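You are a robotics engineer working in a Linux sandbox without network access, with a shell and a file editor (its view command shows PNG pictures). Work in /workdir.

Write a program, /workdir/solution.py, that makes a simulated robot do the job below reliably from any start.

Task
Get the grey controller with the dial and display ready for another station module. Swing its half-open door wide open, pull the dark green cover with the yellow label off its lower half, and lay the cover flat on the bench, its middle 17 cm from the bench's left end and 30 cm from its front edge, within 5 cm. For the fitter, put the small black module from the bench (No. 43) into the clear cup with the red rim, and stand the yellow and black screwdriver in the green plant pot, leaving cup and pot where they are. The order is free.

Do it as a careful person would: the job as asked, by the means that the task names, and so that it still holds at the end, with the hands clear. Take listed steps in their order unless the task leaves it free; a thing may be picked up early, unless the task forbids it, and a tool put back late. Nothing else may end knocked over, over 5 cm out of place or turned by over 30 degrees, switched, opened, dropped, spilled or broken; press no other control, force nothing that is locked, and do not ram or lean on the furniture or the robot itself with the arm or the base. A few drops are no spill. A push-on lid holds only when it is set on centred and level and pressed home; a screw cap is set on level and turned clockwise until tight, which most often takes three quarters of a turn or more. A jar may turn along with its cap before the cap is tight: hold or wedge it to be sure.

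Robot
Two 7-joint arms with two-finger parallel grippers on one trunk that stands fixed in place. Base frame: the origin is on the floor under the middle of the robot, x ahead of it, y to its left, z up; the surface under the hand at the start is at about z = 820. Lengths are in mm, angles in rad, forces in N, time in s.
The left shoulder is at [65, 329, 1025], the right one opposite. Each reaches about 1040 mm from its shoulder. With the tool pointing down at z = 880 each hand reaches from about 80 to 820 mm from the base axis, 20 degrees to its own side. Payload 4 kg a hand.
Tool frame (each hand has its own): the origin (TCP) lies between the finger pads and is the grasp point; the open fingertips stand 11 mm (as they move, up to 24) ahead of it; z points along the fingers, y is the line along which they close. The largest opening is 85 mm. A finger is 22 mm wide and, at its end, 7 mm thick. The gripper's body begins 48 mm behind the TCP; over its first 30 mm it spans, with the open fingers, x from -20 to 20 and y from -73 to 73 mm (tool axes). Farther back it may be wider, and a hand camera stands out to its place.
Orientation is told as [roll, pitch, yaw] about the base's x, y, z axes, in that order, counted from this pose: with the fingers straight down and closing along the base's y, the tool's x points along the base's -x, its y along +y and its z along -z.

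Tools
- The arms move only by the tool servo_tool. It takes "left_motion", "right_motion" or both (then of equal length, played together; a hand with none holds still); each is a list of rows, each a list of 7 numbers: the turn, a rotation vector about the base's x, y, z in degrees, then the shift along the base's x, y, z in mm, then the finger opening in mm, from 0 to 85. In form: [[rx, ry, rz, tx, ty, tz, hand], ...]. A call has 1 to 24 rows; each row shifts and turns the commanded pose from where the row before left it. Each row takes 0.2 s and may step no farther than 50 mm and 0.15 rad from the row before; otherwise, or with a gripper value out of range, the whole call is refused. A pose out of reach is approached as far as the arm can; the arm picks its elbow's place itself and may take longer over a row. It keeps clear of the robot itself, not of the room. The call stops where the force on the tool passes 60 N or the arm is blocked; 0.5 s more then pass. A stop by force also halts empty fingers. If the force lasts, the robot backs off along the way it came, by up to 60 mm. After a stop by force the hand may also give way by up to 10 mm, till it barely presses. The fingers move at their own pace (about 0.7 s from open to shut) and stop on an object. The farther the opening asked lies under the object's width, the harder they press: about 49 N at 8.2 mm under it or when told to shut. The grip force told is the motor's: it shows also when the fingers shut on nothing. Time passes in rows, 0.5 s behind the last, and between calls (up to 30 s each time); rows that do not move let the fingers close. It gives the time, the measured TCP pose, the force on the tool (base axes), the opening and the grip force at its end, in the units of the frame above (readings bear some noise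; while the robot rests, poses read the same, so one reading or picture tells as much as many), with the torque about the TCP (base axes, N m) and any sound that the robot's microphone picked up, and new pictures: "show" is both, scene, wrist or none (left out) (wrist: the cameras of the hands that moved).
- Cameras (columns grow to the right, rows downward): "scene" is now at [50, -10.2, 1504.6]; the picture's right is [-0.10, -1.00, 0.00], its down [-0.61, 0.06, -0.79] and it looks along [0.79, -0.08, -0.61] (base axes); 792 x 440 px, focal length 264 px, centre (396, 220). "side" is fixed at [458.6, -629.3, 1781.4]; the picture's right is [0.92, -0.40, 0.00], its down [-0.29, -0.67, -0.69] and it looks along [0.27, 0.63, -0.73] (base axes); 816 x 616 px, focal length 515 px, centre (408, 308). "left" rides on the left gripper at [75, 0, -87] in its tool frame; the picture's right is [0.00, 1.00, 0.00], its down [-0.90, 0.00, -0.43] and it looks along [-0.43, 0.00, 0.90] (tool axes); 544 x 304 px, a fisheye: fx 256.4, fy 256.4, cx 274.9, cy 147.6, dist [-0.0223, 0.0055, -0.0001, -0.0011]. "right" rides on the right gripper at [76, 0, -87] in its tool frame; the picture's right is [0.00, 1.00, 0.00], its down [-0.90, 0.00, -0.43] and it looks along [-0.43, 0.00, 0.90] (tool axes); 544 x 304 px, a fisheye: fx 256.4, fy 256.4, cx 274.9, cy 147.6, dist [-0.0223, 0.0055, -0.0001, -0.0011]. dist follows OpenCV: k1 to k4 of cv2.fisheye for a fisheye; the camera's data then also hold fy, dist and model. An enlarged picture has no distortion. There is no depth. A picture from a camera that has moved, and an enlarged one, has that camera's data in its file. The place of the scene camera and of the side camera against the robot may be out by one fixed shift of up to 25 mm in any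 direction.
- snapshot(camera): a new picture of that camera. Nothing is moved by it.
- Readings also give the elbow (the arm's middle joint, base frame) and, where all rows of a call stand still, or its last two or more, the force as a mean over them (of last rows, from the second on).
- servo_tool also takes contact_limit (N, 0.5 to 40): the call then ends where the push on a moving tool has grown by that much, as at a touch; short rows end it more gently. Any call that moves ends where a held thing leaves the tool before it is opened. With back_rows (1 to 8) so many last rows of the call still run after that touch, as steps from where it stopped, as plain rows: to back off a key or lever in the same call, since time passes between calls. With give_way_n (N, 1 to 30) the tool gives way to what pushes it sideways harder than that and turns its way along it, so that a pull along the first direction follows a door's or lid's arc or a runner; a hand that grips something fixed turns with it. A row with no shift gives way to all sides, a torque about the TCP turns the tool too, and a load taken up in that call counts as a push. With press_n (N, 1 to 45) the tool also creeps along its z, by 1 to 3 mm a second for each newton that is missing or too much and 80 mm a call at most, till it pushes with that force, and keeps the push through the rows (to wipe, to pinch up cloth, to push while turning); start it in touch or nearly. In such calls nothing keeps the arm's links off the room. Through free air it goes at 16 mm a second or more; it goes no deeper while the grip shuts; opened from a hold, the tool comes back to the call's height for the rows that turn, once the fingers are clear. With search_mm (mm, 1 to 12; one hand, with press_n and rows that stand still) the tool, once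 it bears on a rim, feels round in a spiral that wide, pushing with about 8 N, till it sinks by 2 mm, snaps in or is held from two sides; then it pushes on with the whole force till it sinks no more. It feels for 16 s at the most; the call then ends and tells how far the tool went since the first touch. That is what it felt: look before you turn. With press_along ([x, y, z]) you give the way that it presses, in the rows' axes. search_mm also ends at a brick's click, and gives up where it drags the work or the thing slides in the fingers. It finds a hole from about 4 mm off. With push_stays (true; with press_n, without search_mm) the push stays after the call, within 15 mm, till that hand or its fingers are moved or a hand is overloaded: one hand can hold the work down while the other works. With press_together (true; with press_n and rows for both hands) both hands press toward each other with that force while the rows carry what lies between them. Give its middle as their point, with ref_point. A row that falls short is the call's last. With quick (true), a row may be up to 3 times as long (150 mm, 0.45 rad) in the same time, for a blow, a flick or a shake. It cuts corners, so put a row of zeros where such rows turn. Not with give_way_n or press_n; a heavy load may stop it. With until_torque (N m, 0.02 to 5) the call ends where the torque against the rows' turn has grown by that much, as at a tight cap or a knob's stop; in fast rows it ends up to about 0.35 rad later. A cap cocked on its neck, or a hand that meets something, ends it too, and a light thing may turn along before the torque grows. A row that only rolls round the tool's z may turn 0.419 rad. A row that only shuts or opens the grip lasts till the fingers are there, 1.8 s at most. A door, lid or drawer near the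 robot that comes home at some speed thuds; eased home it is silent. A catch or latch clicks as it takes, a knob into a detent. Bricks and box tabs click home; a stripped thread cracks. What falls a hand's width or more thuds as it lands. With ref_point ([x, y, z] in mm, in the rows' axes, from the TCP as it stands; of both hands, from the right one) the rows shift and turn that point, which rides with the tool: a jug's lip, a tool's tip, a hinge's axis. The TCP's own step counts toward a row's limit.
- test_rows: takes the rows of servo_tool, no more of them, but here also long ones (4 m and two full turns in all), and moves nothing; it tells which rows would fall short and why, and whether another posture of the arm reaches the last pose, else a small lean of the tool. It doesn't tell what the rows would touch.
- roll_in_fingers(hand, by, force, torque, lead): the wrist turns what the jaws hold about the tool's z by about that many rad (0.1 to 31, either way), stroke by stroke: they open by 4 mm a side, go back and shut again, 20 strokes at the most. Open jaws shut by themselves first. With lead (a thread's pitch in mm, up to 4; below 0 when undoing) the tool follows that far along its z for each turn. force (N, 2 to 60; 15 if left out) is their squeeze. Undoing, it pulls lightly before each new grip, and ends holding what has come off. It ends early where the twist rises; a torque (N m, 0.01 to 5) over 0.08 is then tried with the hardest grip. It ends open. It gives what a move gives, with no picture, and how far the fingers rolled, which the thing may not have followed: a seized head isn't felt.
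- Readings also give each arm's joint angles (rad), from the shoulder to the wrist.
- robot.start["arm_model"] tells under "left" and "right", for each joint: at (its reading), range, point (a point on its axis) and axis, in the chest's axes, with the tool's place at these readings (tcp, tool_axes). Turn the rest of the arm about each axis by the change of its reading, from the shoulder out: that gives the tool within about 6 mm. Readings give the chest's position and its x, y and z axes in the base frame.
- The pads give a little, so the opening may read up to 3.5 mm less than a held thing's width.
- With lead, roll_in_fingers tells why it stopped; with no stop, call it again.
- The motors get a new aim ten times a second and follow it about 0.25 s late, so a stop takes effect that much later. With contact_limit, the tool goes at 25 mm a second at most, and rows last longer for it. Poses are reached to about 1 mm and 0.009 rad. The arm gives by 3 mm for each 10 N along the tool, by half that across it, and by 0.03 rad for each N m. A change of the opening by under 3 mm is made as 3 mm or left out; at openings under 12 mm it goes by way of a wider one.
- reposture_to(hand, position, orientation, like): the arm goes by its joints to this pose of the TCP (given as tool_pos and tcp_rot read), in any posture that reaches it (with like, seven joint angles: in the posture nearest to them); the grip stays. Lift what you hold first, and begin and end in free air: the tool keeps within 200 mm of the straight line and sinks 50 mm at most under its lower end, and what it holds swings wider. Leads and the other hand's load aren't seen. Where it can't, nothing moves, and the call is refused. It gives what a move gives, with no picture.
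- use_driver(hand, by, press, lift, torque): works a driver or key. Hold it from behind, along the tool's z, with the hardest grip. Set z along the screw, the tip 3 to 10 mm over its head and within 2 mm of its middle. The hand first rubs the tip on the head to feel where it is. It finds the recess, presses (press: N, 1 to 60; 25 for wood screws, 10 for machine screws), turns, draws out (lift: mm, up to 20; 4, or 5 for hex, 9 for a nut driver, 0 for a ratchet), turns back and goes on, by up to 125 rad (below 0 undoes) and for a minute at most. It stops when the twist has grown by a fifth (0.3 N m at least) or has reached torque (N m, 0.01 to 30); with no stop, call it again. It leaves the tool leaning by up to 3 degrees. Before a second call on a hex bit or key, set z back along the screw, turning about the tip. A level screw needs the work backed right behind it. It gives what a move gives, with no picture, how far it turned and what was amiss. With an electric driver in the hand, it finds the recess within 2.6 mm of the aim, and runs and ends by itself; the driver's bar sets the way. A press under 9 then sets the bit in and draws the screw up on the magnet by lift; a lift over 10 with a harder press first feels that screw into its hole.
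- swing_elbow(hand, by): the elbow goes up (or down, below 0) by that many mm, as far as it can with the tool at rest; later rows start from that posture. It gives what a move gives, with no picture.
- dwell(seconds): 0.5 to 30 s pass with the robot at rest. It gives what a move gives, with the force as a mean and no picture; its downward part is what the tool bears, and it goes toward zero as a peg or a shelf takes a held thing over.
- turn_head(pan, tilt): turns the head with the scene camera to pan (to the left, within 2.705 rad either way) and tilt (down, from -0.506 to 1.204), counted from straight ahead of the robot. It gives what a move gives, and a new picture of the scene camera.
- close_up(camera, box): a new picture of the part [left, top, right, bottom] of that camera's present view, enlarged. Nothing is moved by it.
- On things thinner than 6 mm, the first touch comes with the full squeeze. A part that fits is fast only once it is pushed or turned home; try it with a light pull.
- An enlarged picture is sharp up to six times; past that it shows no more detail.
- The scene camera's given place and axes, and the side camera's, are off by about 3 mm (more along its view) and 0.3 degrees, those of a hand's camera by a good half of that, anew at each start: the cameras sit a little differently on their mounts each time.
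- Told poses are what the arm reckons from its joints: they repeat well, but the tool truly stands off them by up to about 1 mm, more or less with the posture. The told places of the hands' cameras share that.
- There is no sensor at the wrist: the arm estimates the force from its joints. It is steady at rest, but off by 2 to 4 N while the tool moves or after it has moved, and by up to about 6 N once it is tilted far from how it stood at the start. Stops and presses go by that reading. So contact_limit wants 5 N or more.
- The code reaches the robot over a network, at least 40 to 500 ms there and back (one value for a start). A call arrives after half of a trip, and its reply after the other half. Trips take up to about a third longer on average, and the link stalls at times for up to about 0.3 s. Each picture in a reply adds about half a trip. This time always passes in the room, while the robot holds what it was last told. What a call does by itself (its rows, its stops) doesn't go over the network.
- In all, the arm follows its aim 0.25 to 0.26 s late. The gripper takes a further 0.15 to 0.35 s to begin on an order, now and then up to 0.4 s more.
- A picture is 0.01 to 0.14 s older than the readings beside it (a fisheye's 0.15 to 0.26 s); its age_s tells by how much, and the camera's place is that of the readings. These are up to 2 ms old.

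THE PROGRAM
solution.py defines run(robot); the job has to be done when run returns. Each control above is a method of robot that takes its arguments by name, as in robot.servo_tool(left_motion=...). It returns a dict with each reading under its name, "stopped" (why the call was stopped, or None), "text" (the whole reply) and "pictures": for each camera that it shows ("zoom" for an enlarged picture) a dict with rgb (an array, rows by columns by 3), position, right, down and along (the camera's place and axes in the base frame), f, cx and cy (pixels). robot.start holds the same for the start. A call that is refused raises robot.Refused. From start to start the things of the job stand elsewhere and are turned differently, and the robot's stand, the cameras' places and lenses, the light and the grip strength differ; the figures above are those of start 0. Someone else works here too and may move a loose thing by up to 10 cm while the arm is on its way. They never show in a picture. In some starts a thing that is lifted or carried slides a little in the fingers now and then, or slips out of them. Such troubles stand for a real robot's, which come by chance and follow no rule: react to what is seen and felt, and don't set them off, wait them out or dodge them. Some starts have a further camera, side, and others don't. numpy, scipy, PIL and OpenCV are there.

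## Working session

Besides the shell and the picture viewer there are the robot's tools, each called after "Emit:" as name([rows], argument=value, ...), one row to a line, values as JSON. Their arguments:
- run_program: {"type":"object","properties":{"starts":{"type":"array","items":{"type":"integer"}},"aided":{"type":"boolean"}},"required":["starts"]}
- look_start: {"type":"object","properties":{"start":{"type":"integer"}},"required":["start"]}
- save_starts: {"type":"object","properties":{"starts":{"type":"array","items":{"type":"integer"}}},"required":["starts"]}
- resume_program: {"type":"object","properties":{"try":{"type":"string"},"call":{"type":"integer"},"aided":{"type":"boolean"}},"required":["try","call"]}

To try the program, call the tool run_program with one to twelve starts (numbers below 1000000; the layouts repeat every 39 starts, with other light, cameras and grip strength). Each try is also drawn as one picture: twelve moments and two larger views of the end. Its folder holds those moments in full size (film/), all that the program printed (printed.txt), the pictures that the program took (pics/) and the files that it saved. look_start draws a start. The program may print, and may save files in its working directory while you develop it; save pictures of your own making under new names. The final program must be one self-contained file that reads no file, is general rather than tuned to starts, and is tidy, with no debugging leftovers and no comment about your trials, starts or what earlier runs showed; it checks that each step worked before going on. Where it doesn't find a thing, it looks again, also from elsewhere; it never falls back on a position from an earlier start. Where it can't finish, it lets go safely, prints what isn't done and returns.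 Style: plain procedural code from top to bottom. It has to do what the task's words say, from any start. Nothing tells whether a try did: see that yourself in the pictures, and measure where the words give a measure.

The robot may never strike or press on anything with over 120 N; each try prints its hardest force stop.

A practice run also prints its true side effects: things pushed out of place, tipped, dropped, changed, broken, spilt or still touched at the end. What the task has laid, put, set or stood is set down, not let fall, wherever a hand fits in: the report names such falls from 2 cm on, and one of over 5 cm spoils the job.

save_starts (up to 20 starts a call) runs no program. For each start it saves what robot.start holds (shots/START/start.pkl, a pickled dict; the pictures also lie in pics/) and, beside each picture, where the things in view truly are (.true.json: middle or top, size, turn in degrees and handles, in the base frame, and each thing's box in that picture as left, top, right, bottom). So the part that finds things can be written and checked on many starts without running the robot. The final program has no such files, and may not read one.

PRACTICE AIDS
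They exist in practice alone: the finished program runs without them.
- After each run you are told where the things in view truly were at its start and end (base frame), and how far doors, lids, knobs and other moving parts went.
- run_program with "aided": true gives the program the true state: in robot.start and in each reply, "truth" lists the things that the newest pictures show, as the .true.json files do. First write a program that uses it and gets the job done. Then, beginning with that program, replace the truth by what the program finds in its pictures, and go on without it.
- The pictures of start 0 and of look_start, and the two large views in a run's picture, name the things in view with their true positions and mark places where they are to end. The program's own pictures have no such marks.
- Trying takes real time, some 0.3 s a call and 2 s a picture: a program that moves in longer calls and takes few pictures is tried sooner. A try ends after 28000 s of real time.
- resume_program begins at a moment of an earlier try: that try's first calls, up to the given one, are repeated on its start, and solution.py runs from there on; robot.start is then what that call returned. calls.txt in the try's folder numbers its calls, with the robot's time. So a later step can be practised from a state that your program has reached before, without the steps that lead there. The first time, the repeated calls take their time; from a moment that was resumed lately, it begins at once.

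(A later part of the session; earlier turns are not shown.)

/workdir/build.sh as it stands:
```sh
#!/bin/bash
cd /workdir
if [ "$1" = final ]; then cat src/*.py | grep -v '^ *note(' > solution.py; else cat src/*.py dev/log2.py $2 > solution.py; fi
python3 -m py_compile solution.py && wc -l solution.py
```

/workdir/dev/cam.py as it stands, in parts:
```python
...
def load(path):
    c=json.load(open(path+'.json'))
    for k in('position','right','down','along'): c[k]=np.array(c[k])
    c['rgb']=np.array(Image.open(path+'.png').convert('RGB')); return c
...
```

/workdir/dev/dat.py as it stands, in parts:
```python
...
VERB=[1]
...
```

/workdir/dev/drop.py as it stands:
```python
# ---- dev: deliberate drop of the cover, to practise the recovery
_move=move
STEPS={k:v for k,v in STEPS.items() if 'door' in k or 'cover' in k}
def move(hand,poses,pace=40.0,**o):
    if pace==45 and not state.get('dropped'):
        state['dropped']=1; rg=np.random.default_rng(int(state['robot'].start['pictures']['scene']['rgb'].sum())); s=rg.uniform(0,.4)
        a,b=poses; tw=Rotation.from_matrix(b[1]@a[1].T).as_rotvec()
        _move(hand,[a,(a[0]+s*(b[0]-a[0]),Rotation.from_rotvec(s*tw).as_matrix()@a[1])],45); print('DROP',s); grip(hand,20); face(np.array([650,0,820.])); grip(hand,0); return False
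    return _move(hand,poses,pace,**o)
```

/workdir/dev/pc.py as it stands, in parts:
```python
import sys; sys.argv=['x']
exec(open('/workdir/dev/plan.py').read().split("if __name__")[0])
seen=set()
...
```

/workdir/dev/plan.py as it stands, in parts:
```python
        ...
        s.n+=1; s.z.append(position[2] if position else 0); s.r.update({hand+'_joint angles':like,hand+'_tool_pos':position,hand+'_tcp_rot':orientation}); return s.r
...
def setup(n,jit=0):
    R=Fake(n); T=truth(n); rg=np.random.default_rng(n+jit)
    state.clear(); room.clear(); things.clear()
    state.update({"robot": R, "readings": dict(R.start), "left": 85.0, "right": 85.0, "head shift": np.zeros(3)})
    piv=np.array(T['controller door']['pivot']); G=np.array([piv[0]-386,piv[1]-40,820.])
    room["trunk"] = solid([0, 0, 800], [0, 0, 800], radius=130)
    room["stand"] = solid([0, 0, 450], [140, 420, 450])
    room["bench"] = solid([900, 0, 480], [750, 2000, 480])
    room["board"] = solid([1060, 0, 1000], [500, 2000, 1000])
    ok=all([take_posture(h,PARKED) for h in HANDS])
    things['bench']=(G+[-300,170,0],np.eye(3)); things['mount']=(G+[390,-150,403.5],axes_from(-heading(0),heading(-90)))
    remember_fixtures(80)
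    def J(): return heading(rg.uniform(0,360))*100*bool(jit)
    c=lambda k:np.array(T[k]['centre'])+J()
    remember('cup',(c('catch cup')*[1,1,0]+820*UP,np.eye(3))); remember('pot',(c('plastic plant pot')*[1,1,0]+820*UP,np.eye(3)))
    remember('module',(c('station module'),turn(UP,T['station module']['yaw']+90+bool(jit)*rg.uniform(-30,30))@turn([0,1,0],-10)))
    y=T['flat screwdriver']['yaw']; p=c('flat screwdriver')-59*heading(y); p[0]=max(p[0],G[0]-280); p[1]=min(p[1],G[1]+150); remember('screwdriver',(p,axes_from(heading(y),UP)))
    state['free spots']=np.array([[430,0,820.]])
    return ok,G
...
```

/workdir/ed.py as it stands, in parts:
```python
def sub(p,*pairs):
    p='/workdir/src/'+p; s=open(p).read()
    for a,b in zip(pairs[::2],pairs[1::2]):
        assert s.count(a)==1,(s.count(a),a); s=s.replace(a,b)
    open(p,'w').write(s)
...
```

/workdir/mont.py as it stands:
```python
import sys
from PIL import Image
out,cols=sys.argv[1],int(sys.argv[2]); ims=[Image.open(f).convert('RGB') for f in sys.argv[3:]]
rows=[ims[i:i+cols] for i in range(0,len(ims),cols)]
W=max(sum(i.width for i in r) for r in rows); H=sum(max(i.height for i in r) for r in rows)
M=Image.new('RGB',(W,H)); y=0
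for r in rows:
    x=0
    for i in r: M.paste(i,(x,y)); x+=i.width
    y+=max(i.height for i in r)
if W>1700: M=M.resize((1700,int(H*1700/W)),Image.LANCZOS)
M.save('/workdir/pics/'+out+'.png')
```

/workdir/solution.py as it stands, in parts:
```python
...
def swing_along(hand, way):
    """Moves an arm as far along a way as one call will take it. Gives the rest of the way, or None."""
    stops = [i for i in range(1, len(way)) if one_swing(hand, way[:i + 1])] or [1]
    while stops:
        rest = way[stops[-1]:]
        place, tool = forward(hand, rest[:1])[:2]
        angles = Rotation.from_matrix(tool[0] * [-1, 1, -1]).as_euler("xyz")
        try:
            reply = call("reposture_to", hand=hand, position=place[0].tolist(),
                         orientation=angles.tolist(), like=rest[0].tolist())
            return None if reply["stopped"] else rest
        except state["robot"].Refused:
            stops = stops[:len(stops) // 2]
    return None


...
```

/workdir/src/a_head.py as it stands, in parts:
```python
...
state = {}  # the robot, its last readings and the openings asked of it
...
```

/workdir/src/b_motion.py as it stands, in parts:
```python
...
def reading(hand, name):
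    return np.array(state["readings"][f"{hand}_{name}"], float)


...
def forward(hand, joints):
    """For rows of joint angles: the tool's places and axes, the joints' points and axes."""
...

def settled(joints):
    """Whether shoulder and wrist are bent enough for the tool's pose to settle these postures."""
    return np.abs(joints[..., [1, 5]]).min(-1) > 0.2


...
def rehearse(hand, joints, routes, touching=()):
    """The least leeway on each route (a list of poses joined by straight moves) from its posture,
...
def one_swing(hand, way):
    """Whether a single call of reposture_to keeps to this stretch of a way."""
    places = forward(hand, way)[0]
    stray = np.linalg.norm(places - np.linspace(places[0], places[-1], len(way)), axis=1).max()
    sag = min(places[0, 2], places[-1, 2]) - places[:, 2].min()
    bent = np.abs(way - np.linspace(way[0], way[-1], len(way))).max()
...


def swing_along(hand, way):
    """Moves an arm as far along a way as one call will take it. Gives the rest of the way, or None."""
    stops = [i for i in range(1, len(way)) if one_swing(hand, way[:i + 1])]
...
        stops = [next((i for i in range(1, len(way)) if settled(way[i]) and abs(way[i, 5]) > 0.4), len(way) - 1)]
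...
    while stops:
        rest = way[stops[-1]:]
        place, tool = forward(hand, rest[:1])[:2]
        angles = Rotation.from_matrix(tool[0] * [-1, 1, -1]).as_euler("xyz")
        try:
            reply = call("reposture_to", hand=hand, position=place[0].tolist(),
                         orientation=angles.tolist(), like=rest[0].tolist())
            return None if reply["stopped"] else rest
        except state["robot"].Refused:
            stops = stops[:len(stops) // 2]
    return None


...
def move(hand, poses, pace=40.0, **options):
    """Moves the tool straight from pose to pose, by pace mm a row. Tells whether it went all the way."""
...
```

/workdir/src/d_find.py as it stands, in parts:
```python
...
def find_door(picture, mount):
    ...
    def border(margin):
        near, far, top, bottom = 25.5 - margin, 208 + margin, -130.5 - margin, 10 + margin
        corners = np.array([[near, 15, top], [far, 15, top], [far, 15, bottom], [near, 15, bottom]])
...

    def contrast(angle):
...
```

Emit:
run_program(starts=[29,30,32,33,35], aided=true)

```text
start 29: the program crashed; ended at 38 s after 20 calls; force stops 0; side effects: none; picture: runs/014_start29/film.png
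truly, at the start (base frame, mm): controller door middle [725.0, 249.0, 1277.0], turned to 80.0 degrees (shut 0.0, open 165.0); terminal cover middle [874.0, 70.0, 1224.0], turned -90.0 degrees; bench top top [565.0, -380.0, 820.0], turned -90.0 degrees; station module middle [613.0, 175.0, 837.0], turned -82.0 degrees; catch cup middle [521.0, -1.0, 868.0], turned -17.0 degrees; flat screwdriver middle [332.0, 241.0, 835.0], turned 87.0 degrees; plastic plant pot middle [466.0, -384.0, 880.0], turned -173.0 degrees; door latch middle [603.0, 234.0, 1258.0], turned to 0.0 degrees (shut 90.0, open 0.0); sponge middle [330.0, -500.0, 836.0]; catch cup middle [655.0, -510.0, 868.0], turned -90.0 degrees; block battery middle [616.0, -149.0, 828.0], turned -70.0 degrees
truly, at the end (base frame, mm): controller door middle [725.0, 249.0, 1277.0], turned to 80.0 degrees (shut 0.0, open 165.0); terminal cover middle [874.0, 70.0, 1224.0], turned -90.0 degrees; bench top top [565.0, -380.0, 820.0], turned -90.0 degrees; station module middle [613.0, 175.0, 837.0], turned -82.0 degrees; catch cup middle [521.0, -1.0, 868.0], turned -17.0 degrees; flat screwdriver middle [332.0, 241.0, 835.0], turned 87.0 degrees; plastic plant pot middle [466.0, -384.0, 880.0], turned -173.0 degrees; controller dial middle [874.0, 20.0, 1334.0], turned to 0.0 degrees (shut 0.0, open 315.0); controller start button middle [878.0, 86.0, 1324.0], slid to -0.0 (shut 0.0, open 2.0); program slider middle [876.0, 133.0, 1291.0], slid to 0.0 (shut 0.0, open 20.0); next button middle [878.0, 110.0, 1324.0], slid to -0.0 (shut 0.0, open 2.0); plus button middle [878.0, 135.0, 1324.0], slid to -0.0 (shut 0.0, open 2.0); door latch middle [603.0, 234.0, 1258.0], turned to 0.0 degrees (shut 90.0, open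 0.0); minus button middle [878.0, 159.0, 1324.0], slid to -0.0 (shut 0.0, open 2.0); sensor cord middle [931.0, -113.0, 1197.0]; receiver antenna middle [934.0, -105.0, 1399.0], turned to 0.0 degrees (shut 0.0, open 90.0)
truly, parts that move: controller door turns from 0 (shut) to 165 (open) degrees: 80 at the start, 80 to 80 on the way, 80 at the end; door latch turns from 90 (shut) to 0 (open) degrees: 0 at the start, 0 to 0 on the way, 0 at the end; station one bleed lever turns from 0 (shut) to 90 (open) degrees: 0 at the start, 0 to 0 on the way, 0 at the end; drip timer door turns from 0 (shut) to 115 (open) degrees: 0 at the start, 0 to 0 on the way, 0 at the end; station three bleed lever turns from 0 (shut) to 90 (open) degrees: 0 at the start, 0 to 0 on the way, 0 at the end; controller dial turns from 0 (shut) to 315 (open) degrees: 0 at the start, 0 to 0 on the way, 0 at the end; receiver antenna turns from 0 (shut) to 90 (open) degrees: 0 at the start, 0 to 0 on the way, 0 at the end; controller start button slides from 0 (shut) to 2 (open) mm: -0 at the start, -0 to -0 on the way, -0 at the end
.0, array([ 0.12,  0.56, -0.49,  1.86,  0.03, -0.97,  0.23]))
  . way 1885 71 [-0.3   0.21 -0.32  1.31 -0.17  1.26  0.11]
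  [11] 28.1 repos r p[565.6, -280.7, 1177.1] w85.1 g0.0 F[0.1, -1.9, 0.7] dq 0.03  
  !! reposture_to it found no way there; nothing moved
  [13] 31.5 repos r p[720.6, -176.9, 1150.2] w85.1 g0.1 F[-2.6, 0.4, 0.6] dq 0.01  
  !! reposture_to it found no way there; nothing moved
  [15] 34.5 repos r p[748.4, -64.6, 1178.0] w85.1 g0.0 F[-3.3, -0.6, 0.1] dq 0.01  
  !! reposture_to it found no way there; nothing moved
  [17] 36.2 repos r p[731.3, -24.2, 1198.4] w85.1 g0.1 F[-1.3, -1.2, 0.4] dq 0.01  
  [18] 37.9 repos r p[700.3, 8.8, 1221.5] w85.1 g0.0 F[-2.0, -1.6, 0.4] dq 0.01  
  . choose 1 ('right', 0.0, 5.0, array([ 0.12,  0.56, -0.48,  1.86,  0.03, -0.96,  0.23]))
  [19] snapshot right
  [20] close_up right
Traceback (most recent call last):
  File "solution.py", line 1339, in run
    _run(robot); print(' '*3000)
    ~~~~^^^^^^^
  File "solution.py", line 1296, in run
    if get_bearings():
       ~~~~~~~~~~~~^^
  File "solution.py", line 1336, in get_bearings
    r=_gb(); print('== bearings',r,'goal',things['bench'] and cover_goal()[0],'mount',things['mount'] and things['mount'][0],'shift',state['head shift'],state.get('door angle')); return r
  File "solution.py", line 859, in get_bearings
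    state["door angle"] = find_door(picture, by_hand)
                          ~~~~~~~~~^^^^^^^^^^^^^^^^^^
  File "solution.py", line 1343, in g
    r=f(p,*a,**k); state['dn']=state.get('dn',0)+1
  File "solution.py", line 647, in find_door
    angle = max(np.arange(30, 171, 0.5), key=contrast)
  File "solution.py", line 644, in contrast
    values = sampled(picture, light, placed(bands, door_pose(mount, angle)))
  File "solution.py", line 370, in sampled
    return cv2.remap(values.astype(np.float32), project(picture, places).astype(np.float32), None, cv2.INTER_LINEAR)
           ~~~~~~~~~^^^^^^^^^^^^^^^^^^^^^^^^^^^^^^^^^^^^^^^^^^^^^^^^^^^^^^^^^^^^^^^^^^^^^^^^^^^^^^^^^^^^^^^^^^^^^^^^
cv2.error: OpenCV(4.12.0) /io/opencv/modules/imgproc/src/imgwarp.cpp:1821: error: (-215:Assertion failed) ((map1.type() == CV_32FC2 || map1.type() == CV_16SC2) && map2.empty()) || (map1.type() == CV_32FC1 && map2.type() == CV_32FC1) in function 'remap'

start 30: the program crashed; ended at 38 s after 19 calls; force stops 0; side effects: none; picture: runs/014_start30/film.png
truly, at the start (base frame, mm): controller door middle [725.0, 199.0, 1277.0], turned to 80.0 degrees (shut 0.0, open 165.0); terminal cover middle [874.0, 20.0, 1224.0], turned -90.0 degrees; bench top top [565.0, -430.0, 820.0], turned -90.0 degrees; station module middle [613.0, 125.0, 837.0], turned -82.0 degrees; catch cup middle [631.0, -108.0, 868.0], turned -153.0 degrees; flat screwdriver middle [229.0, 210.0, 835.0], turned 97.0 degrees; plastic plant pot middle [450.0, -122.0, 880.0], turned -142.0 degrees; door latch middle [603.0, 184.0, 1258.0], turned to 0.0 degrees (shut 90.0, open 0.0); sponge middle [330.0, -550.0, 836.0]; block battery middle [616.0, -199.0, 828.0], turned -70.0 degrees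; catch cup middle [655.0, -560.0, 868.0], turned -90.0 degrees
truly, at the end (base frame, mm): controller door middle [725.0, 199.0, 1277.0], turned to 80.0 degrees (shut 0.0, open 165.0); terminal cover middle [874.0, 20.0, 1224.0], turned -90.0 degrees; bench top top [565.0, -430.0, 820.0], turned -90.0 degrees; station module middle [613.0, 125.0, 837.0], turned -82.0 degrees; catch cup middle [631.0, -108.0, 868.0], turned -153.0 degrees; flat screwdriver middle [229.0, 210.0, 835.0], turned 97.0 degrees; plastic plant pot middle [450.0, -122.0, 880.0], turned -142.0 degrees; controller dial middle [874.0, -30.0, 1334.0], turned to 0.0 degrees (shut 0.0, open 315.0); controller start button middle [878.0, 36.0, 1324.0], slid to -0.0 (shut 0.0, open 2.0); program slider middle [876.0, 83.0, 1291.0], slid to 0.0 (shut 0.0, open 20.0); next button middle [878.0, 60.0, 1324.0], slid to -0.0 (shut 0.0, open 2.0); sensor cord middle [931.0, -163.0, 1197.0]; plus button middle [878.0, 85.0, 1324.0], slid to -0.0 (shut 0.0, open 2.0); door latch middle [603.0, 184.0, 1258.0], turned to 0.0 degrees (shut 90.0, open 0.0); minus button middle [878.0, 109.0, 1324.0], slid to -0.0 (shut 0.0, open 2.0); drip timer door middle [879.0, -186.0, 1007.0], turned to 0.0 degrees (shut 0.0, open 115.0)
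truly, parts that move: controller door turns from 0 (shut) to 165 (open) degrees: 80 at the start, 80 to 80 on the way, 80 at the end; door latch turns from 90 (shut) to 0 (open) degrees: 0 at the start, 0 to 0 on the way, 0 at the end; station one bleed lever turns from 0 (shut) to 90 (open) degrees: 0 at the start, 0 to 0 on the way, 0 at the end; drip timer door turns from 0 (shut) to 115 (open) degrees: 0 at the start, 0 to 0 on the way, 0 at the end; controller dial turns from 0 (shut) to 315 (open) degrees: 0 at the start, 0 to 0 on the way, 0 at the end; station three bleed lever turns from 0 (shut) to 90 (open) degrees: 0 at the start, 0 to 0 on the way, 0 at the end; receiver antenna turns from 0 (shut) to 90 (open) degrees: 0 at the start, 0 to 0 on the way, 0 at the end; controller start button slides from 0 (shut) to 2 (open) mm: -0 at the start, -0 to -0 on the way, -0 at the end
ne
  [10] close_up scene
  . choose 5 ('right', 0.0, 11.0, array([-0.39,  0.67, -1.  ,  1.99,  0.15, -0.96,  0.45]))
  . way 1784 72 [-0.88  0.42 -1.13  1.51 -0.08  0.63  0.18]
  [11] 29.5 repos r p[660.5, -291.9, 1167.6] w85.1 g0.1 F[2.4, 0.0, 2.4] dq 0.03  
  [12] 30.8 repos r p[674.0, -228.9, 1180.4] w85.1 g0.0 F[0.6, -3.0, 1.1] dq 0.02  
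  !! reposture_to it found no way there; nothing moved
  [14] 34.2 repos r p[728.3, -137.7, 1187.9] w85.1 g0.1 F[2.2, -1.7, 0.7] dq 0.01  
  !! reposture_to it found no way there; nothing moved
  [16] 36.1 repos r p[716.4, -101.7, 1201.3] w85.1 g0.1 F[4.1, -3.0, 2.1] dq 0.03  
  [17] 37.8 repos r p[688.6, -72.5, 1218.1] w85.1 g0.0 F[1.5, -1.9, 1.7] dq 0.02  
  . choose 1 ('right', 0.0, 5.0, array([-0.38,  0.66, -0.98,  1.99,  0.15, -0.96,  0.43]))
  [18] snapshot right
  [19] close_up right
Traceback (most recent call last):
  File "solution.py", line 1339, in run
    _run(robot); print(' '*3000)
    ~~~~^^^^^^^
  File "solution.py", line 1296, in run
    if get_bearings():
       ~~~~~~~~~~~~^^
  File "solution.py", line 1336, in get_bearings
    r=_gb(); print('== bearings',r,'goal',things['bench'] and cover_goal()[0],'mount',things['mount'] and things['mount'][0],'shift',state['head shift'],state.get('door angle')); return r
  File "solution.py", line 859, in get_bearings
    state["door angle"] = find_door(picture, by_hand)
                          ~~~~~~~~~^^^^^^^^^^^^^^^^^^
  File "solution.py", line 1343, in g
    r=f(p,*a,**k); state['dn']=state.get('dn',0)+1
  File "solution.py", line 647, in find_door
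    angle = max(np.arange(30, 171, 0.5), key=contrast)
  File "solution.py", line 644, in contrast
    values = sampled(picture, light, placed(bands, door_pose(mount, angle)))
  File "solution.py", line 370, in sampled
    return cv2.remap(values.astype(np.float32), project(picture, places).astype(np.float32), None, cv2.INTER_LINEAR)
           ~~~~~~~~~^^^^^^^^^^^^^^^^^^^^^^^^^^^^^^^^^^^^^^^^^^^^^^^^^^^^^^^^^^^^^^^^^^^^^^^^^^^^^^^^^^^^^^^^^^^^^^^^
cv2.error: OpenCV(4.12.0) /io/opencv/modules/imgproc/src/imgwarp.cpp:1821: error: (-215:Assertion failed) ((map1.type() == CV_32FC2 || map1.type() == CV_16SC2) && map2.empty()) || (map1.type() == CV_32FC1 && map2.type() == CV_32FC1) in function 'remap'

start 32: the program crashed; ended at 37 s after 17 calls; force stops 0; side effects: none; picture: runs/014_start32/film.png
truly, at the start (base frame, mm): controller door middle [775.0, 149.0, 1277.0], turned to 80.0 degrees (shut 0.0, open 165.0); terminal cover middle [924.0, -30.0, 1224.0], turned -90.0 degrees; bench top top [615.0, -480.0, 820.0], turned -90.0 degrees; station module middle [663.0, 75.0, 837.0], turned -82.0 degrees; catch cup middle [541.0, -184.0, 868.0], turned -127.0 degrees; flat screwdriver middle [290.0, 87.0, 835.0], turned -70.0 degrees; plastic plant pot middle [716.0, -387.0, 880.0], turned 14.0 degrees; door latch middle [653.0, 134.0, 1258.0], turned to 0.0 degrees (shut 90.0, open 0.0); sponge middle [380.0, -600.0, 836.0]; block battery middle [666.0, -249.0, 828.0], turned -70.0 degrees
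truly, at the end (base frame, mm): controller door middle [775.0, 149.0, 1277.0], turned to 80.0 degrees (shut 0.0, open 165.0); terminal cover middle [924.0, -30.0, 1224.0], turned -90.0 degrees; bench top top [615.0, -480.0, 820.0], turned -90.0 degrees; station module middle [663.0, 75.0, 837.0], turned -82.0 degrees; catch cup middle [541.0, -184.0, 868.0], turned -127.0 degrees; flat screwdriver middle [290.0, 87.0, 835.0], turned -70.0 degrees; plastic plant pot middle [716.0, -387.0, 880.0], turned 14.0 degrees; controller dial middle [924.0, -80.0, 1334.0], turned to 0.0 degrees (shut 0.0, open 315.0); controller start button middle [928.0, -14.0, 1324.0], slid to -0.0 (shut 0.0, open 2.0); program slider middle [926.0, 33.0, 1291.0], slid to 0.0 (shut 0.0, open 20.0); next button middle [928.0, 10.0, 1324.0], slid to -0.0 (shut 0.0, open 2.0); plus button middle [928.0, 35.0, 1324.0], slid to -0.0 (shut 0.0, open 2.0); sensor cord middle [981.0, -213.0, 1197.0]; door latch middle [653.0, 134.0, 1258.0], turned to 0.0 degrees (shut 90.0, open 0.0); minus button middle [928.0, 59.0, 1324.0], slid to -0.0 (shut 0.0, open 2.0); drip timer door middle [929.0, -236.0, 1007.0], turned to 0.0 degrees (shut 0.0, open 115.0)
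truly, parts that move: controller door turns from 0 (shut) to 165 (open) degrees: 80 at the start, 80 to 80 on the way, 80 at the end; door latch turns from 90 (shut) to 0 (open) degrees: 0 at the start, 0 to 0 on the way, 0 at the end; station one bleed lever turns from 0 (shut) to 90 (open) degrees: 0 at the start, 0 to 0 on the way, 0 at the end; drip timer door turns from 0 (shut) to 115 (open) degrees: 0 at the start, 0 to 0 on the way, 0 at the end; controller dial turns from 0 (shut) to 315 (open) degrees: 0 at the start, 0 to 0 on the way, 0 at the end; receiver antenna turns from 0 (shut) to 90 (open) degrees: 0 at the start, 0 to 0 on the way, 0 at the end; controller start button slides from 0 (shut) to 2 (open) mm: -0 at the start, -0 to -0 on the way, -0 at the end; station three bleed lever turns from 0 (shut) to 90 (open) degrees: 0 at the start, 0 to 0 on the way, 0 at the end
] close_up scene
  . choose 5 ('right', 0.0, 10.8, array([-0.44,  0.76, -0.99,  1.81,  0.28, -0.81,  0.4 ]))
  . way 1750 72 [-0.58  0.36 -0.93  1.43  0.07  0.47  0.4 ]
  [9] 28.7 repos r p[712.0, -318.4, 1207.3] w85.2 g0.1 F[0.2, -0.2, -0.7] dq 0.04  
  [10] 30.4 repos r p[721.2, -185.4, 1236.4] w85.2 g0.0 F[-0.5, 0.7, -1.6] dq 0.02  
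  !! reposture_to it found no way there; nothing moved
  [12] 33.5 repos r p[768.2, -127.0, 1218.0] w85.2 g0.1 F[-0.3, -0.3, -2.3] dq 0.02  
  !! reposture_to it found no way there; nothing moved
  [14] 35.0 repos r p[764.0, -116.1, 1218.3] w85.2 g0.0 F[-1.7, -0.4, -1.4] dq 0.02  
  [15] 36.5 repos r p[751.0, -104.2, 1221.5] w85.2 g0.0 F[-0.4, 0.6, -1.4] dq 0.03  
  . choose 1 ('right', 0.0, 5.0, array([-0.43,  0.75, -0.96,  1.81,  0.29, -0.82,  0.37]))
  [16] snapshot right
  [17] close_up right
Traceback (most recent call last):
  File "solution.py", line 1339, in run
    _run(robot); print(' '*3000)
    ~~~~^^^^^^^
  File "solution.py", line 1296, in run
    if get_bearings():
       ~~~~~~~~~~~~^^
  File "solution.py", line 1336, in get_bearings
    r=_gb(); print('== bearings',r,'goal',things['bench'] and cover_goal()[0],'mount',things['mount'] and things['mount'][0],'shift',state['head shift'],state.get('door angle')); return r
  File "solution.py", line 859, in get_bearings
    state["door angle"] = find_door(picture, by_hand)
                          ~~~~~~~~~^^^^^^^^^^^^^^^^^^
  File "solution.py", line 1343, in g
    r=f(p,*a,**k); state['dn']=state.get('dn',0)+1
  File "solution.py", line 647, in find_door
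    angle = max(np.arange(30, 171, 0.5), key=contrast)
  File "solution.py", line 644, in contrast
    values = sampled(picture, light, placed(bands, door_pose(mount, angle)))
  File "solution.py", line 370, in sampled
    return cv2.remap(values.astype(np.float32), project(picture, places).astype(np.float32), None, cv2.INTER_LINEAR)
           ~~~~~~~~~^^^^^^^^^^^^^^^^^^^^^^^^^^^^^^^^^^^^^^^^^^^^^^^^^^^^^^^^^^^^^^^^^^^^^^^^^^^^^^^^^^^^^^^^^^^^^^^^
cv2.error: OpenCV(4.12.0) /io/opencv/modules/imgproc/src/imgwarp.cpp:1821: error: (-215:Assertion failed) ((map1.type() == CV_32FC2 || map1.type() == CV_16SC2) && map2.empty()) || (map1.type() == CV_32FC1 && map2.type() == CV_32FC1) in function 'remap'

start 33: the program crashed; ended at 37 s after 17 calls; force stops 0; side effects: none; picture: runs/014_start33/film.png
truly, at the start (base frame, mm): controller door middle [725.0, 99.0, 1277.0], turned to 80.0 degrees (shut 0.0, open 165.0); terminal cover middle [874.0, -80.0, 1224.0], turned -90.0 degrees; bench top top [565.0, -530.0, 820.0], turned -90.0 degrees; station module middle [613.0, 25.0, 837.0], turned -82.0 degrees; catch cup middle [601.0, -76.0, 868.0], turned 141.0 degrees; flat screwdriver middle [287.0, 108.0, 835.0], turned 99.0 degrees; plastic plant pot middle [430.0, -246.0, 880.0], turned 174.0 degrees; door latch middle [603.0, 84.0, 1258.0], turned to 0.0 degrees (shut 90.0, open 0.0); block battery middle [616.0, -299.0, 828.0], turned -70.0 degrees; sponge middle [330.0, -650.0, 836.0]
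truly, at the end (base frame, mm): controller door middle [725.0, 99.0, 1277.0], turned to 80.0 degrees (shut 0.0, open 165.0); terminal cover middle [874.0, -80.0, 1224.0], turned -90.0 degrees; station module middle [613.0, 25.0, 837.0], turned -82.0 degrees; catch cup middle [601.0, -76.0, 868.0], turned 141.0 degrees; flat screwdriver middle [287.0, 108.0, 835.0], turned 99.0 degrees; plastic plant pot middle [430.0, -246.0, 880.0], turned 174.0 degrees; controller dial middle [874.0, -130.0, 1334.0], turned to 0.0 degrees (shut 0.0, open 315.0); controller start button middle [878.0, -64.0, 1324.0], slid to -0.0 (shut 0.0, open 2.0); program slider middle [876.0, -17.0, 1291.0], slid to 0.0 (shut 0.0, open 20.0); next button middle [878.0, -40.0, 1324.0], slid to -0.0 (shut 0.0, open 2.0); door latch middle [603.0, 84.0, 1258.0], turned to 0.0 degrees (shut 90.0, open 0.0); plus button middle [878.0, -15.0, 1324.0], slid to -0.0 (shut 0.0, open 2.0); sensor cord middle [931.0, -263.0, 1197.0]; minus button middle [878.0, 9.0, 1324.0], slid to -0.0 (shut 0.0, open 2.0); drip timer door middle [879.0, -286.0, 1007.0], turned to 0.0 degrees (shut 0.0, open 115.0); receiver antenna middle [934.0, -255.0, 1399.0], turned to 0.0 degrees (shut 0.0, open 90.0)
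truly, parts that move: controller door turns from 0 (shut) to 165 (open) degrees: 80 at the start, 80 to 80 on the way, 80 at the end; door latch turns from 90 (shut) to 0 (open) degrees: 0 at the start, 0 to 0 on the way, 0 at the end; drip timer door turns from 0 (shut) to 115 (open) degrees: 0 at the start, 0 to 0 on the way, 0 at the end; controller dial turns from 0 (shut) to 315 (open) degrees: 0 at the start, 0 to 0 on the way, 0 at the end; controller start button slides from 0 (shut) to 2 (open) mm: -0 at the start, -0 to -0 on the way, -0 at the end; next button slides from 0 (shut) to 2 (open) mm: -0 at the start, -0 to -0 on the way, -0 at the end; program slider slides from 0 (shut) to 20 (open) mm: 0 at the start, 0 to 0 on the way, 0 at the end; plus button slides from 0 (shut) to 2 (open) mm: -0 at the start, -0 to -0 on the way, -0 at the end
 0.02  
  [6] turn_head 
  . bench [196.22 101.31]
  [7] turn_head 
  [8] close_up scene
  [9] close_up scene
  . choose 5 ('right', 0.0, 10.9, array([-0.72,  0.74, -1.18,  2.04,  0.33, -0.86,  0.43]))
  . way 1691 71 [-1.19  0.28 -1.43  1.6   0.12  0.74  0.5 ]
  [10] 29.5 repos r p[592.6, -264.9, 1189.7] w85.3 g0.1 F[0.9, -0.5, 1.9] dq 0.03  
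  !! reposture_to it found no way there; nothing moved
  [12] 33.2 repos r p[692.1, -197.1, 1206.3] w85.3 g0.2 F[1.0, 0.7, 3.9] dq 0.01  
  !! reposture_to it found no way there; nothing moved
  [14] 35.1 repos r p[694.9, -175.2, 1214.1] w85.3 g0.1 F[0.1, 1.6, 3.5] dq 0.01  
  [15] 36.9 repos r p[683.8, -159.3, 1219.9] w85.3 g0.1 F[0.5, 2.7, 3.4] dq 0.01  
  . choose 1 ('right', 0.0, 5.0, array([-0.72,  0.74, -1.19,  2.04,  0.33, -0.86,  0.45]))
  [16] snapshot right
  [17] close_up right
Traceback (most recent call last):
  File "solution.py", line 1339, in run
    _run(robot); print(' '*3000)
    ~~~~^^^^^^^
  File "solution.py", line 1296, in run
    if get_bearings():
       ~~~~~~~~~~~~^^
  File "solution.py", line 1336, in get_bearings
    r=_gb(); print('== bearings',r,'goal',things['bench'] and cover_goal()[0],'mount',things['mount'] and things['mount'][0],'shift',state['head shift'],state.get('door angle')); return r
  File "solution.py", line 859, in get_bearings
    state["door angle"] = find_door(picture, by_hand)
                          ~~~~~~~~~^^^^^^^^^^^^^^^^^^
  File "solution.py", line 1343, in g
    r=f(p,*a,**k); state['dn']=state.get('dn',0)+1
  File "solution.py", line 647, in find_door
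    angle = max(np.arange(30, 171, 0.5), key=contrast)
  File "solution.py", line 644, in contrast
    values = sampled(picture, light, placed(bands, door_pose(mount, angle)))
  File "solution.py", line 370, in sampled
    return cv2.remap(values.astype(np.float32), project(picture, places).astype(np.float32), None, cv2.INTER_LINEAR)
           ~~~~~~~~~^^^^^^^^^^^^^^^^^^^^^^^^^^^^^^^^^^^^^^^^^^^^^^^^^^^^^^^^^^^^^^^^^^^^^^^^^^^^^^^^^^^^^^^^^^^^^^^^
cv2.error: OpenCV(4.12.0) /io/opencv/modules/imgproc/src/imgwarp.cpp:1821: error: (-215:Assertion failed) ((map1.type() == CV_32FC2 || map1.type() == CV_16SC2) && map2.empty()) || (map1.type() == CV_32FC1 && map2.type() == CV_32FC1) in function 'remap'

start 35: the program crashed; ended at 49 s after 19 calls; force stops 0; side effects: none; picture: runs/014_start35/film.png
truly, at the start (base frame, mm): controller door middle [825.0, 149.0, 1277.0], turned to 80.0 degrees (shut 0.0, open 165.0); terminal cover middle [974.0, -30.0, 1224.0], turned -90.0 degrees; bench top top [665.0, -480.0, 820.0], turned -90.0 degrees; station module middle [713.0, 75.0, 837.0], turned -82.0 degrees; catch cup middle [584.0, -94.0, 868.0], turned -79.0 degrees; flat screwdriver middle [389.0, 165.0, 835.0], turned 2.0 degrees; plastic plant pot middle [578.0, -276.0, 880.0], turned 49.0 degrees; sponge middle [430.0, -600.0, 836.0]; door latch middle [703.0, 134.0, 1258.0], turned to 0.0 degrees (shut 90.0, open 0.0)
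truly, at the end (base frame, mm): controller door middle [825.0, 149.0, 1277.0], turned to 80.0 degrees (shut 0.0, open 165.0); terminal cover middle [974.0, -30.0, 1224.0], turned -90.0 degrees; bench top top [665.0, -480.0, 820.0], turned -90.0 degrees; station module middle [713.0, 75.0, 837.0], turned -82.0 degrees; catch cup middle [584.0, -94.0, 868.0], turned -79.0 degrees; flat screwdriver middle [389.0, 165.0, 835.0], turned 2.0 degrees; plastic plant pot middle [578.0, -276.0, 880.0], turned 49.0 degrees; controller dial middle [974.0, -80.0, 1334.0], turned to 0.0 degrees (shut 0.0, open 315.0); controller start button middle [978.0, -14.0, 1324.0], slid to -0.0 (shut 0.0, open 2.0); program slider middle [976.0, 33.0, 1291.0], slid to 0.0 (shut 0.0, open 20.0); next button middle [978.0, 10.0, 1324.0], slid to -0.0 (shut 0.0, open 2.0); plus button middle [978.0, 35.0, 1324.0], slid to -0.0 (shut 0.0, open 2.0); door latch middle [703.0, 134.0, 1258.0], turned to 0.0 degrees (shut 90.0, open 0.0); sensor cord middle [1031.0, -213.0, 1197.0]; minus button middle [978.0, 59.0, 1324.0], slid to -0.0 (shut 0.0, open 2.0); drip timer door middle [979.0, -236.0, 1007.0], turned to 0.0 degrees (shut 0.0, open 115.0)
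truly, parts that move: controller door turns from 0 (shut) to 165 (open) degrees: 80 at the start, 80 to 80 on the way, 80 at the end; door latch turns from 90 (shut) to 0 (open) degrees: 0 at the start, 0 to 0 on the way, 0 at the end; controller dial turns from 0 (shut) to 315 (open) degrees: 0 at the start, 0 to 0 on the way, 0 at the end; controller start button slides from 0 (shut) to 2 (open) mm: -0 at the start, -0 to -0 on the way, -0 at the end; drip timer door turns from 0 (shut) to 115 (open) degrees: 0 at the start, 0 to 0 on the way, 0 at the end; next button slides from 0 (shut) to 2 (open) mm: -0 at the start, -0 to -0 on the way, -0 at the end; program slider slides from 0 (shut) to 20 (open) mm: 0 at the start, 0 to 0 on the way, 0 at the end; plus button slides from 0 (shut) to 2 (open) mm: -0 at the start, -0 to -0 on the way, -0 at the end
0.24 -1.14  1.31  0.36  1.03  0.59]
  [10] 27.8 repos r p[607.1, -234.4, 1252.3] w85.1 g0.1 F[1.0, 0.2, 1.7] dq 0.01  
  !! reposture_to it found no way there; nothing moved
  [12] 30.7 repos r p[731.8, -166.3, 1238.7] w85.1 g0.1 F[0.7, -0.6, 0.7] dq 0.01  
  !! reposture_to it found no way there; nothing moved
  [14] 33.5 repos r p[783.9, -120.9, 1231.8] w85.1 g0.0 F[0.3, 0.6, 1.5] dq 0.01  
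  [15] 40.4 repos r p[786.1, -114.8, 1224.3] w85.1 g0.1 F[0.6, 1.7, 1.0] dq 2.44  
  . way 2156 31 [-1.61  0.21 -1.78  2.04  0.57 -0.52  0.02]
  [16] 45.2 repos r p[602.6, -200.2, 1350.6] w85.1 g0.0 F[1.0, 0.2, 2.6] dq 0.05  
  [17] 48.8 repos r p[786.3, -115.0, 1224.3] w85.1 g0.0 F[1.1, 0.0, 2.1] dq 0.02  
  . choose 1 ('right', 0.0, 5.0, array([-0.4 ,  0.77, -0.88,  1.69,  0.38, -0.75,  0.26]))
  [18] snapshot right
  [19] close_up right
Traceback (most recent call last):
  File "solution.py", line 1339, in run
    _run(robot); print(' '*3000)
    ~~~~^^^^^^^
  File "solution.py", line 1296, in run
    if get_bearings():
       ~~~~~~~~~~~~^^
  File "solution.py", line 1336, in get_bearings
    r=_gb(); print('== bearings',r,'goal',things['bench'] and cover_goal()[0],'mount',things['mount'] and things['mount'][0],'shift',state['head shift'],state.get('door angle')); return r
  File "solution.py", line 859, in get_bearings
    state["door angle"] = find_door(picture, by_hand)
                          ~~~~~~~~~^^^^^^^^^^^^^^^^^^
  File "solution.py", line 1343, in g
    r=f(p,*a,**k); state['dn']=state.get('dn',0)+1
  File "solution.py", line 647, in find_door
    angle = max(np.arange(30, 171, 0.5), key=contrast)
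  File "solution.py", line 644, in contrast
    values = sampled(picture, light, placed(bands, door_pose(mount, angle)))
  File "solution.py", line 370, in sampled
    return cv2.remap(values.astype(np.float32), project(picture, places).astype(np.float32), None, cv2.INTER_LINEAR)
           ~~~~~~~~~^^^^^^^^^^^^^^^^^^^^^^^^^^^^^^^^^^^^^^^^^^^^^^^^^^^^^^^^^^^^^^^^^^^^^^^^^^^^^^^^^^^^^^^^^^^^^^^^
cv2.error: OpenCV(4.12.0) /io/opencv/modules/imgproc/src/imgwarp.cpp:1821: error: (-215:Assertion failed) ((map1.type() == CV_32FC2 || map1.type() == CV_16SC2) && map2.empty()) || (map1.type() == CV_32FC1 && map2.type() == CV_32FC1) in function 'remap'
```

```bash
cd /workdir && python3 ev.py '014_*' | cut -c1-250; for r in runs/014_*; do grep -A6 DROP $r/printed.txt | grep -e DROP -e 'T term'; done; python3 mont.py v1 3 $(for r in runs/014_*; do ls $r/pics/*zoom.png | tail -1; done)
```

```text
014_start29  n=20 ['Traceback (most recent call last):']  | 11:refused 13:refused 15:refused
014_start30  n=19 ['Traceback (most recent call last):']  | 12:refused 14:refused
014_start32  n=17 ['Traceback (most recent call last):']  | 10:refused 12:refused
014_start33  n=17 ['Traceback (most recent call last):']  | 10:refused 12:refused
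014_start35  n=19 ['Traceback (most recent call last):']  | 10:refused 12:refused 15:dq2.44
```

```bash
cd /workdir && python3 - <<'E'
from ed import *
sub('d_find.py','''        return np.linspace(corners, np.roll(corners, 1, 0), 20)
''','''        return np.linspace(corners, np.roll(corners, 1, 0), 20).reshape(-1, 3)
''')
sub('b_motion.py','''    return stray < 150 and sag < 30 and bent < 0.05 and settled(way[-1])
''','''    return stray < 150 and sag < 30 and bent < 0.05 and settled(way[-1]) and way[0, 5] * way[-1, 5] > 0
''','''    stops = [i for i in range(1, len(way)) if one_swing(hand, way[:i + 1])] or [1]
''','''    stops = [i for i in range(1, len(way)) if one_swing(hand, way[:i + 1])]
    if not stops:
        # Rows take a wrist through its straight position more surely than reposture_to does.
        stops = [next((i for i in range(1, len(way)) if settled(way[i], 0.4)), len(way) - 1)]
        poses = list(zip(*forward(hand, way[1:stops[0] + 1])[:2]))
        gaps, ends = rehearse(hand, reading(hand, "joint angles")[None], [poses])
        if gaps[0] > 0 and np.abs(ends[0] - way[stops[0]]).max() < 0.25:
            return way[stops[0]:] if move(hand, poses) else None
''','''def settled(joints):''','''def settled(joints, least_bend=0.2):''','''.min(-1) > 0.2
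''','''.min(-1) > least_bend
''')
sub('b_motion.py','''if settled(way[i], 0.4)), len(way) - 1)]''','''if settled(way[i]) and abs(way[i, 5]) > 0.4), len(way) - 1)]''',
'''def settled(joints, least_bend=0.2):''','''def settled(joints):''','''.min(-1) > least_bend
''','''.min(-1) > 0.2
''')
s=open('/workdir/dev/plan.py').read()
s=s.replace("def setup(","""def move(hand,poses,*a,**k):
    R=state['robot']; q=rehearse(hand,reading(hand,'joint angles')[None],[poses])[1][0]; R.r[hand+'_joint angles']=q; state['readings'].update(R.r); R.n+=10; return True
def setup(""")
open('/workdir/dev/plan.py','w').write(s)
E
cat > dev/smoke.py <<'E'
from dat import *
VERB[0]=0
for n in 'find_bench find_cover find_laid_cover find_door find_cup find_pot find_screwdriver guess_modules find_module'.split():
    d=pickle.load(open(sorted(glob.glob(f'/workdir/runs/013_start23/{n}_*.pkl'))[0],'rb')); assert globals()[n](d['p'],*d['a']) is not None,n
print('smoke ok')
E
sed -i 's/^    _run(robot); print(.*/    try: _run(robot)\n    except Exception: import traceback; print(traceback.format_exc())\n    print(" "*3000)/' dev/log2.py
(cd dev; OMP_NUM_THREADS=1 python3 -W ignore smoke.py) & OMP_NUM_THREADS=1 python3 -W ignore dev/plan.py 0 "[0,1,2,3,6,18,35]" | sed 's/ w[0-9/]*//g'; wait; python3 -m pyflakes --version
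```

```text
smoke ok
0  [590.  20.] look r 2/10 n2 | door l 3/11 n3 | mod r 0/7 n2 | sd r 1/10 n2 | cov r 0/12 n2
1  [490.  70.] look r 0/11 n14 | door l 2/18 n3 | mod l 0/7 n3 | sd l 2/12 n3 | cov r 1/16 n3
2  [490. 120.] look r 0/11 n14 | door l 4/19 n3 | mod l 0/7 n2 | sd r 2/14 n2 | cov r 0/12 n13
3  [540. 170.] look r 0/11 n14 | door l 6/14 n2 | mod l 0/7 n2 | sd r 1/13 n3 | cov l 0/9 n3
6  [490. 170.] look r 0/11 n14 | door l 2/17 n3 | mod r 0/7 n2 | sd r 2/11 n3 | cov l 0/18 n14
18  [540. 270.] look r 0/11 n13 | door l 5/16 n2 | mod l 3/10 n2 | sd r 3/26 n3 | cov l 0/9 n2
35  [590. 120.] look r 0/11 n14 | door l 2/10 n3 | mod l 3/10 n2 | sd r 2/10 n3 | cov l 0/10 n3
python3.13: No module named pyflakes
```

```bash
cd /workdir && ./build.sh dev dev/drop.py
```

```text
1364 solution.py
```

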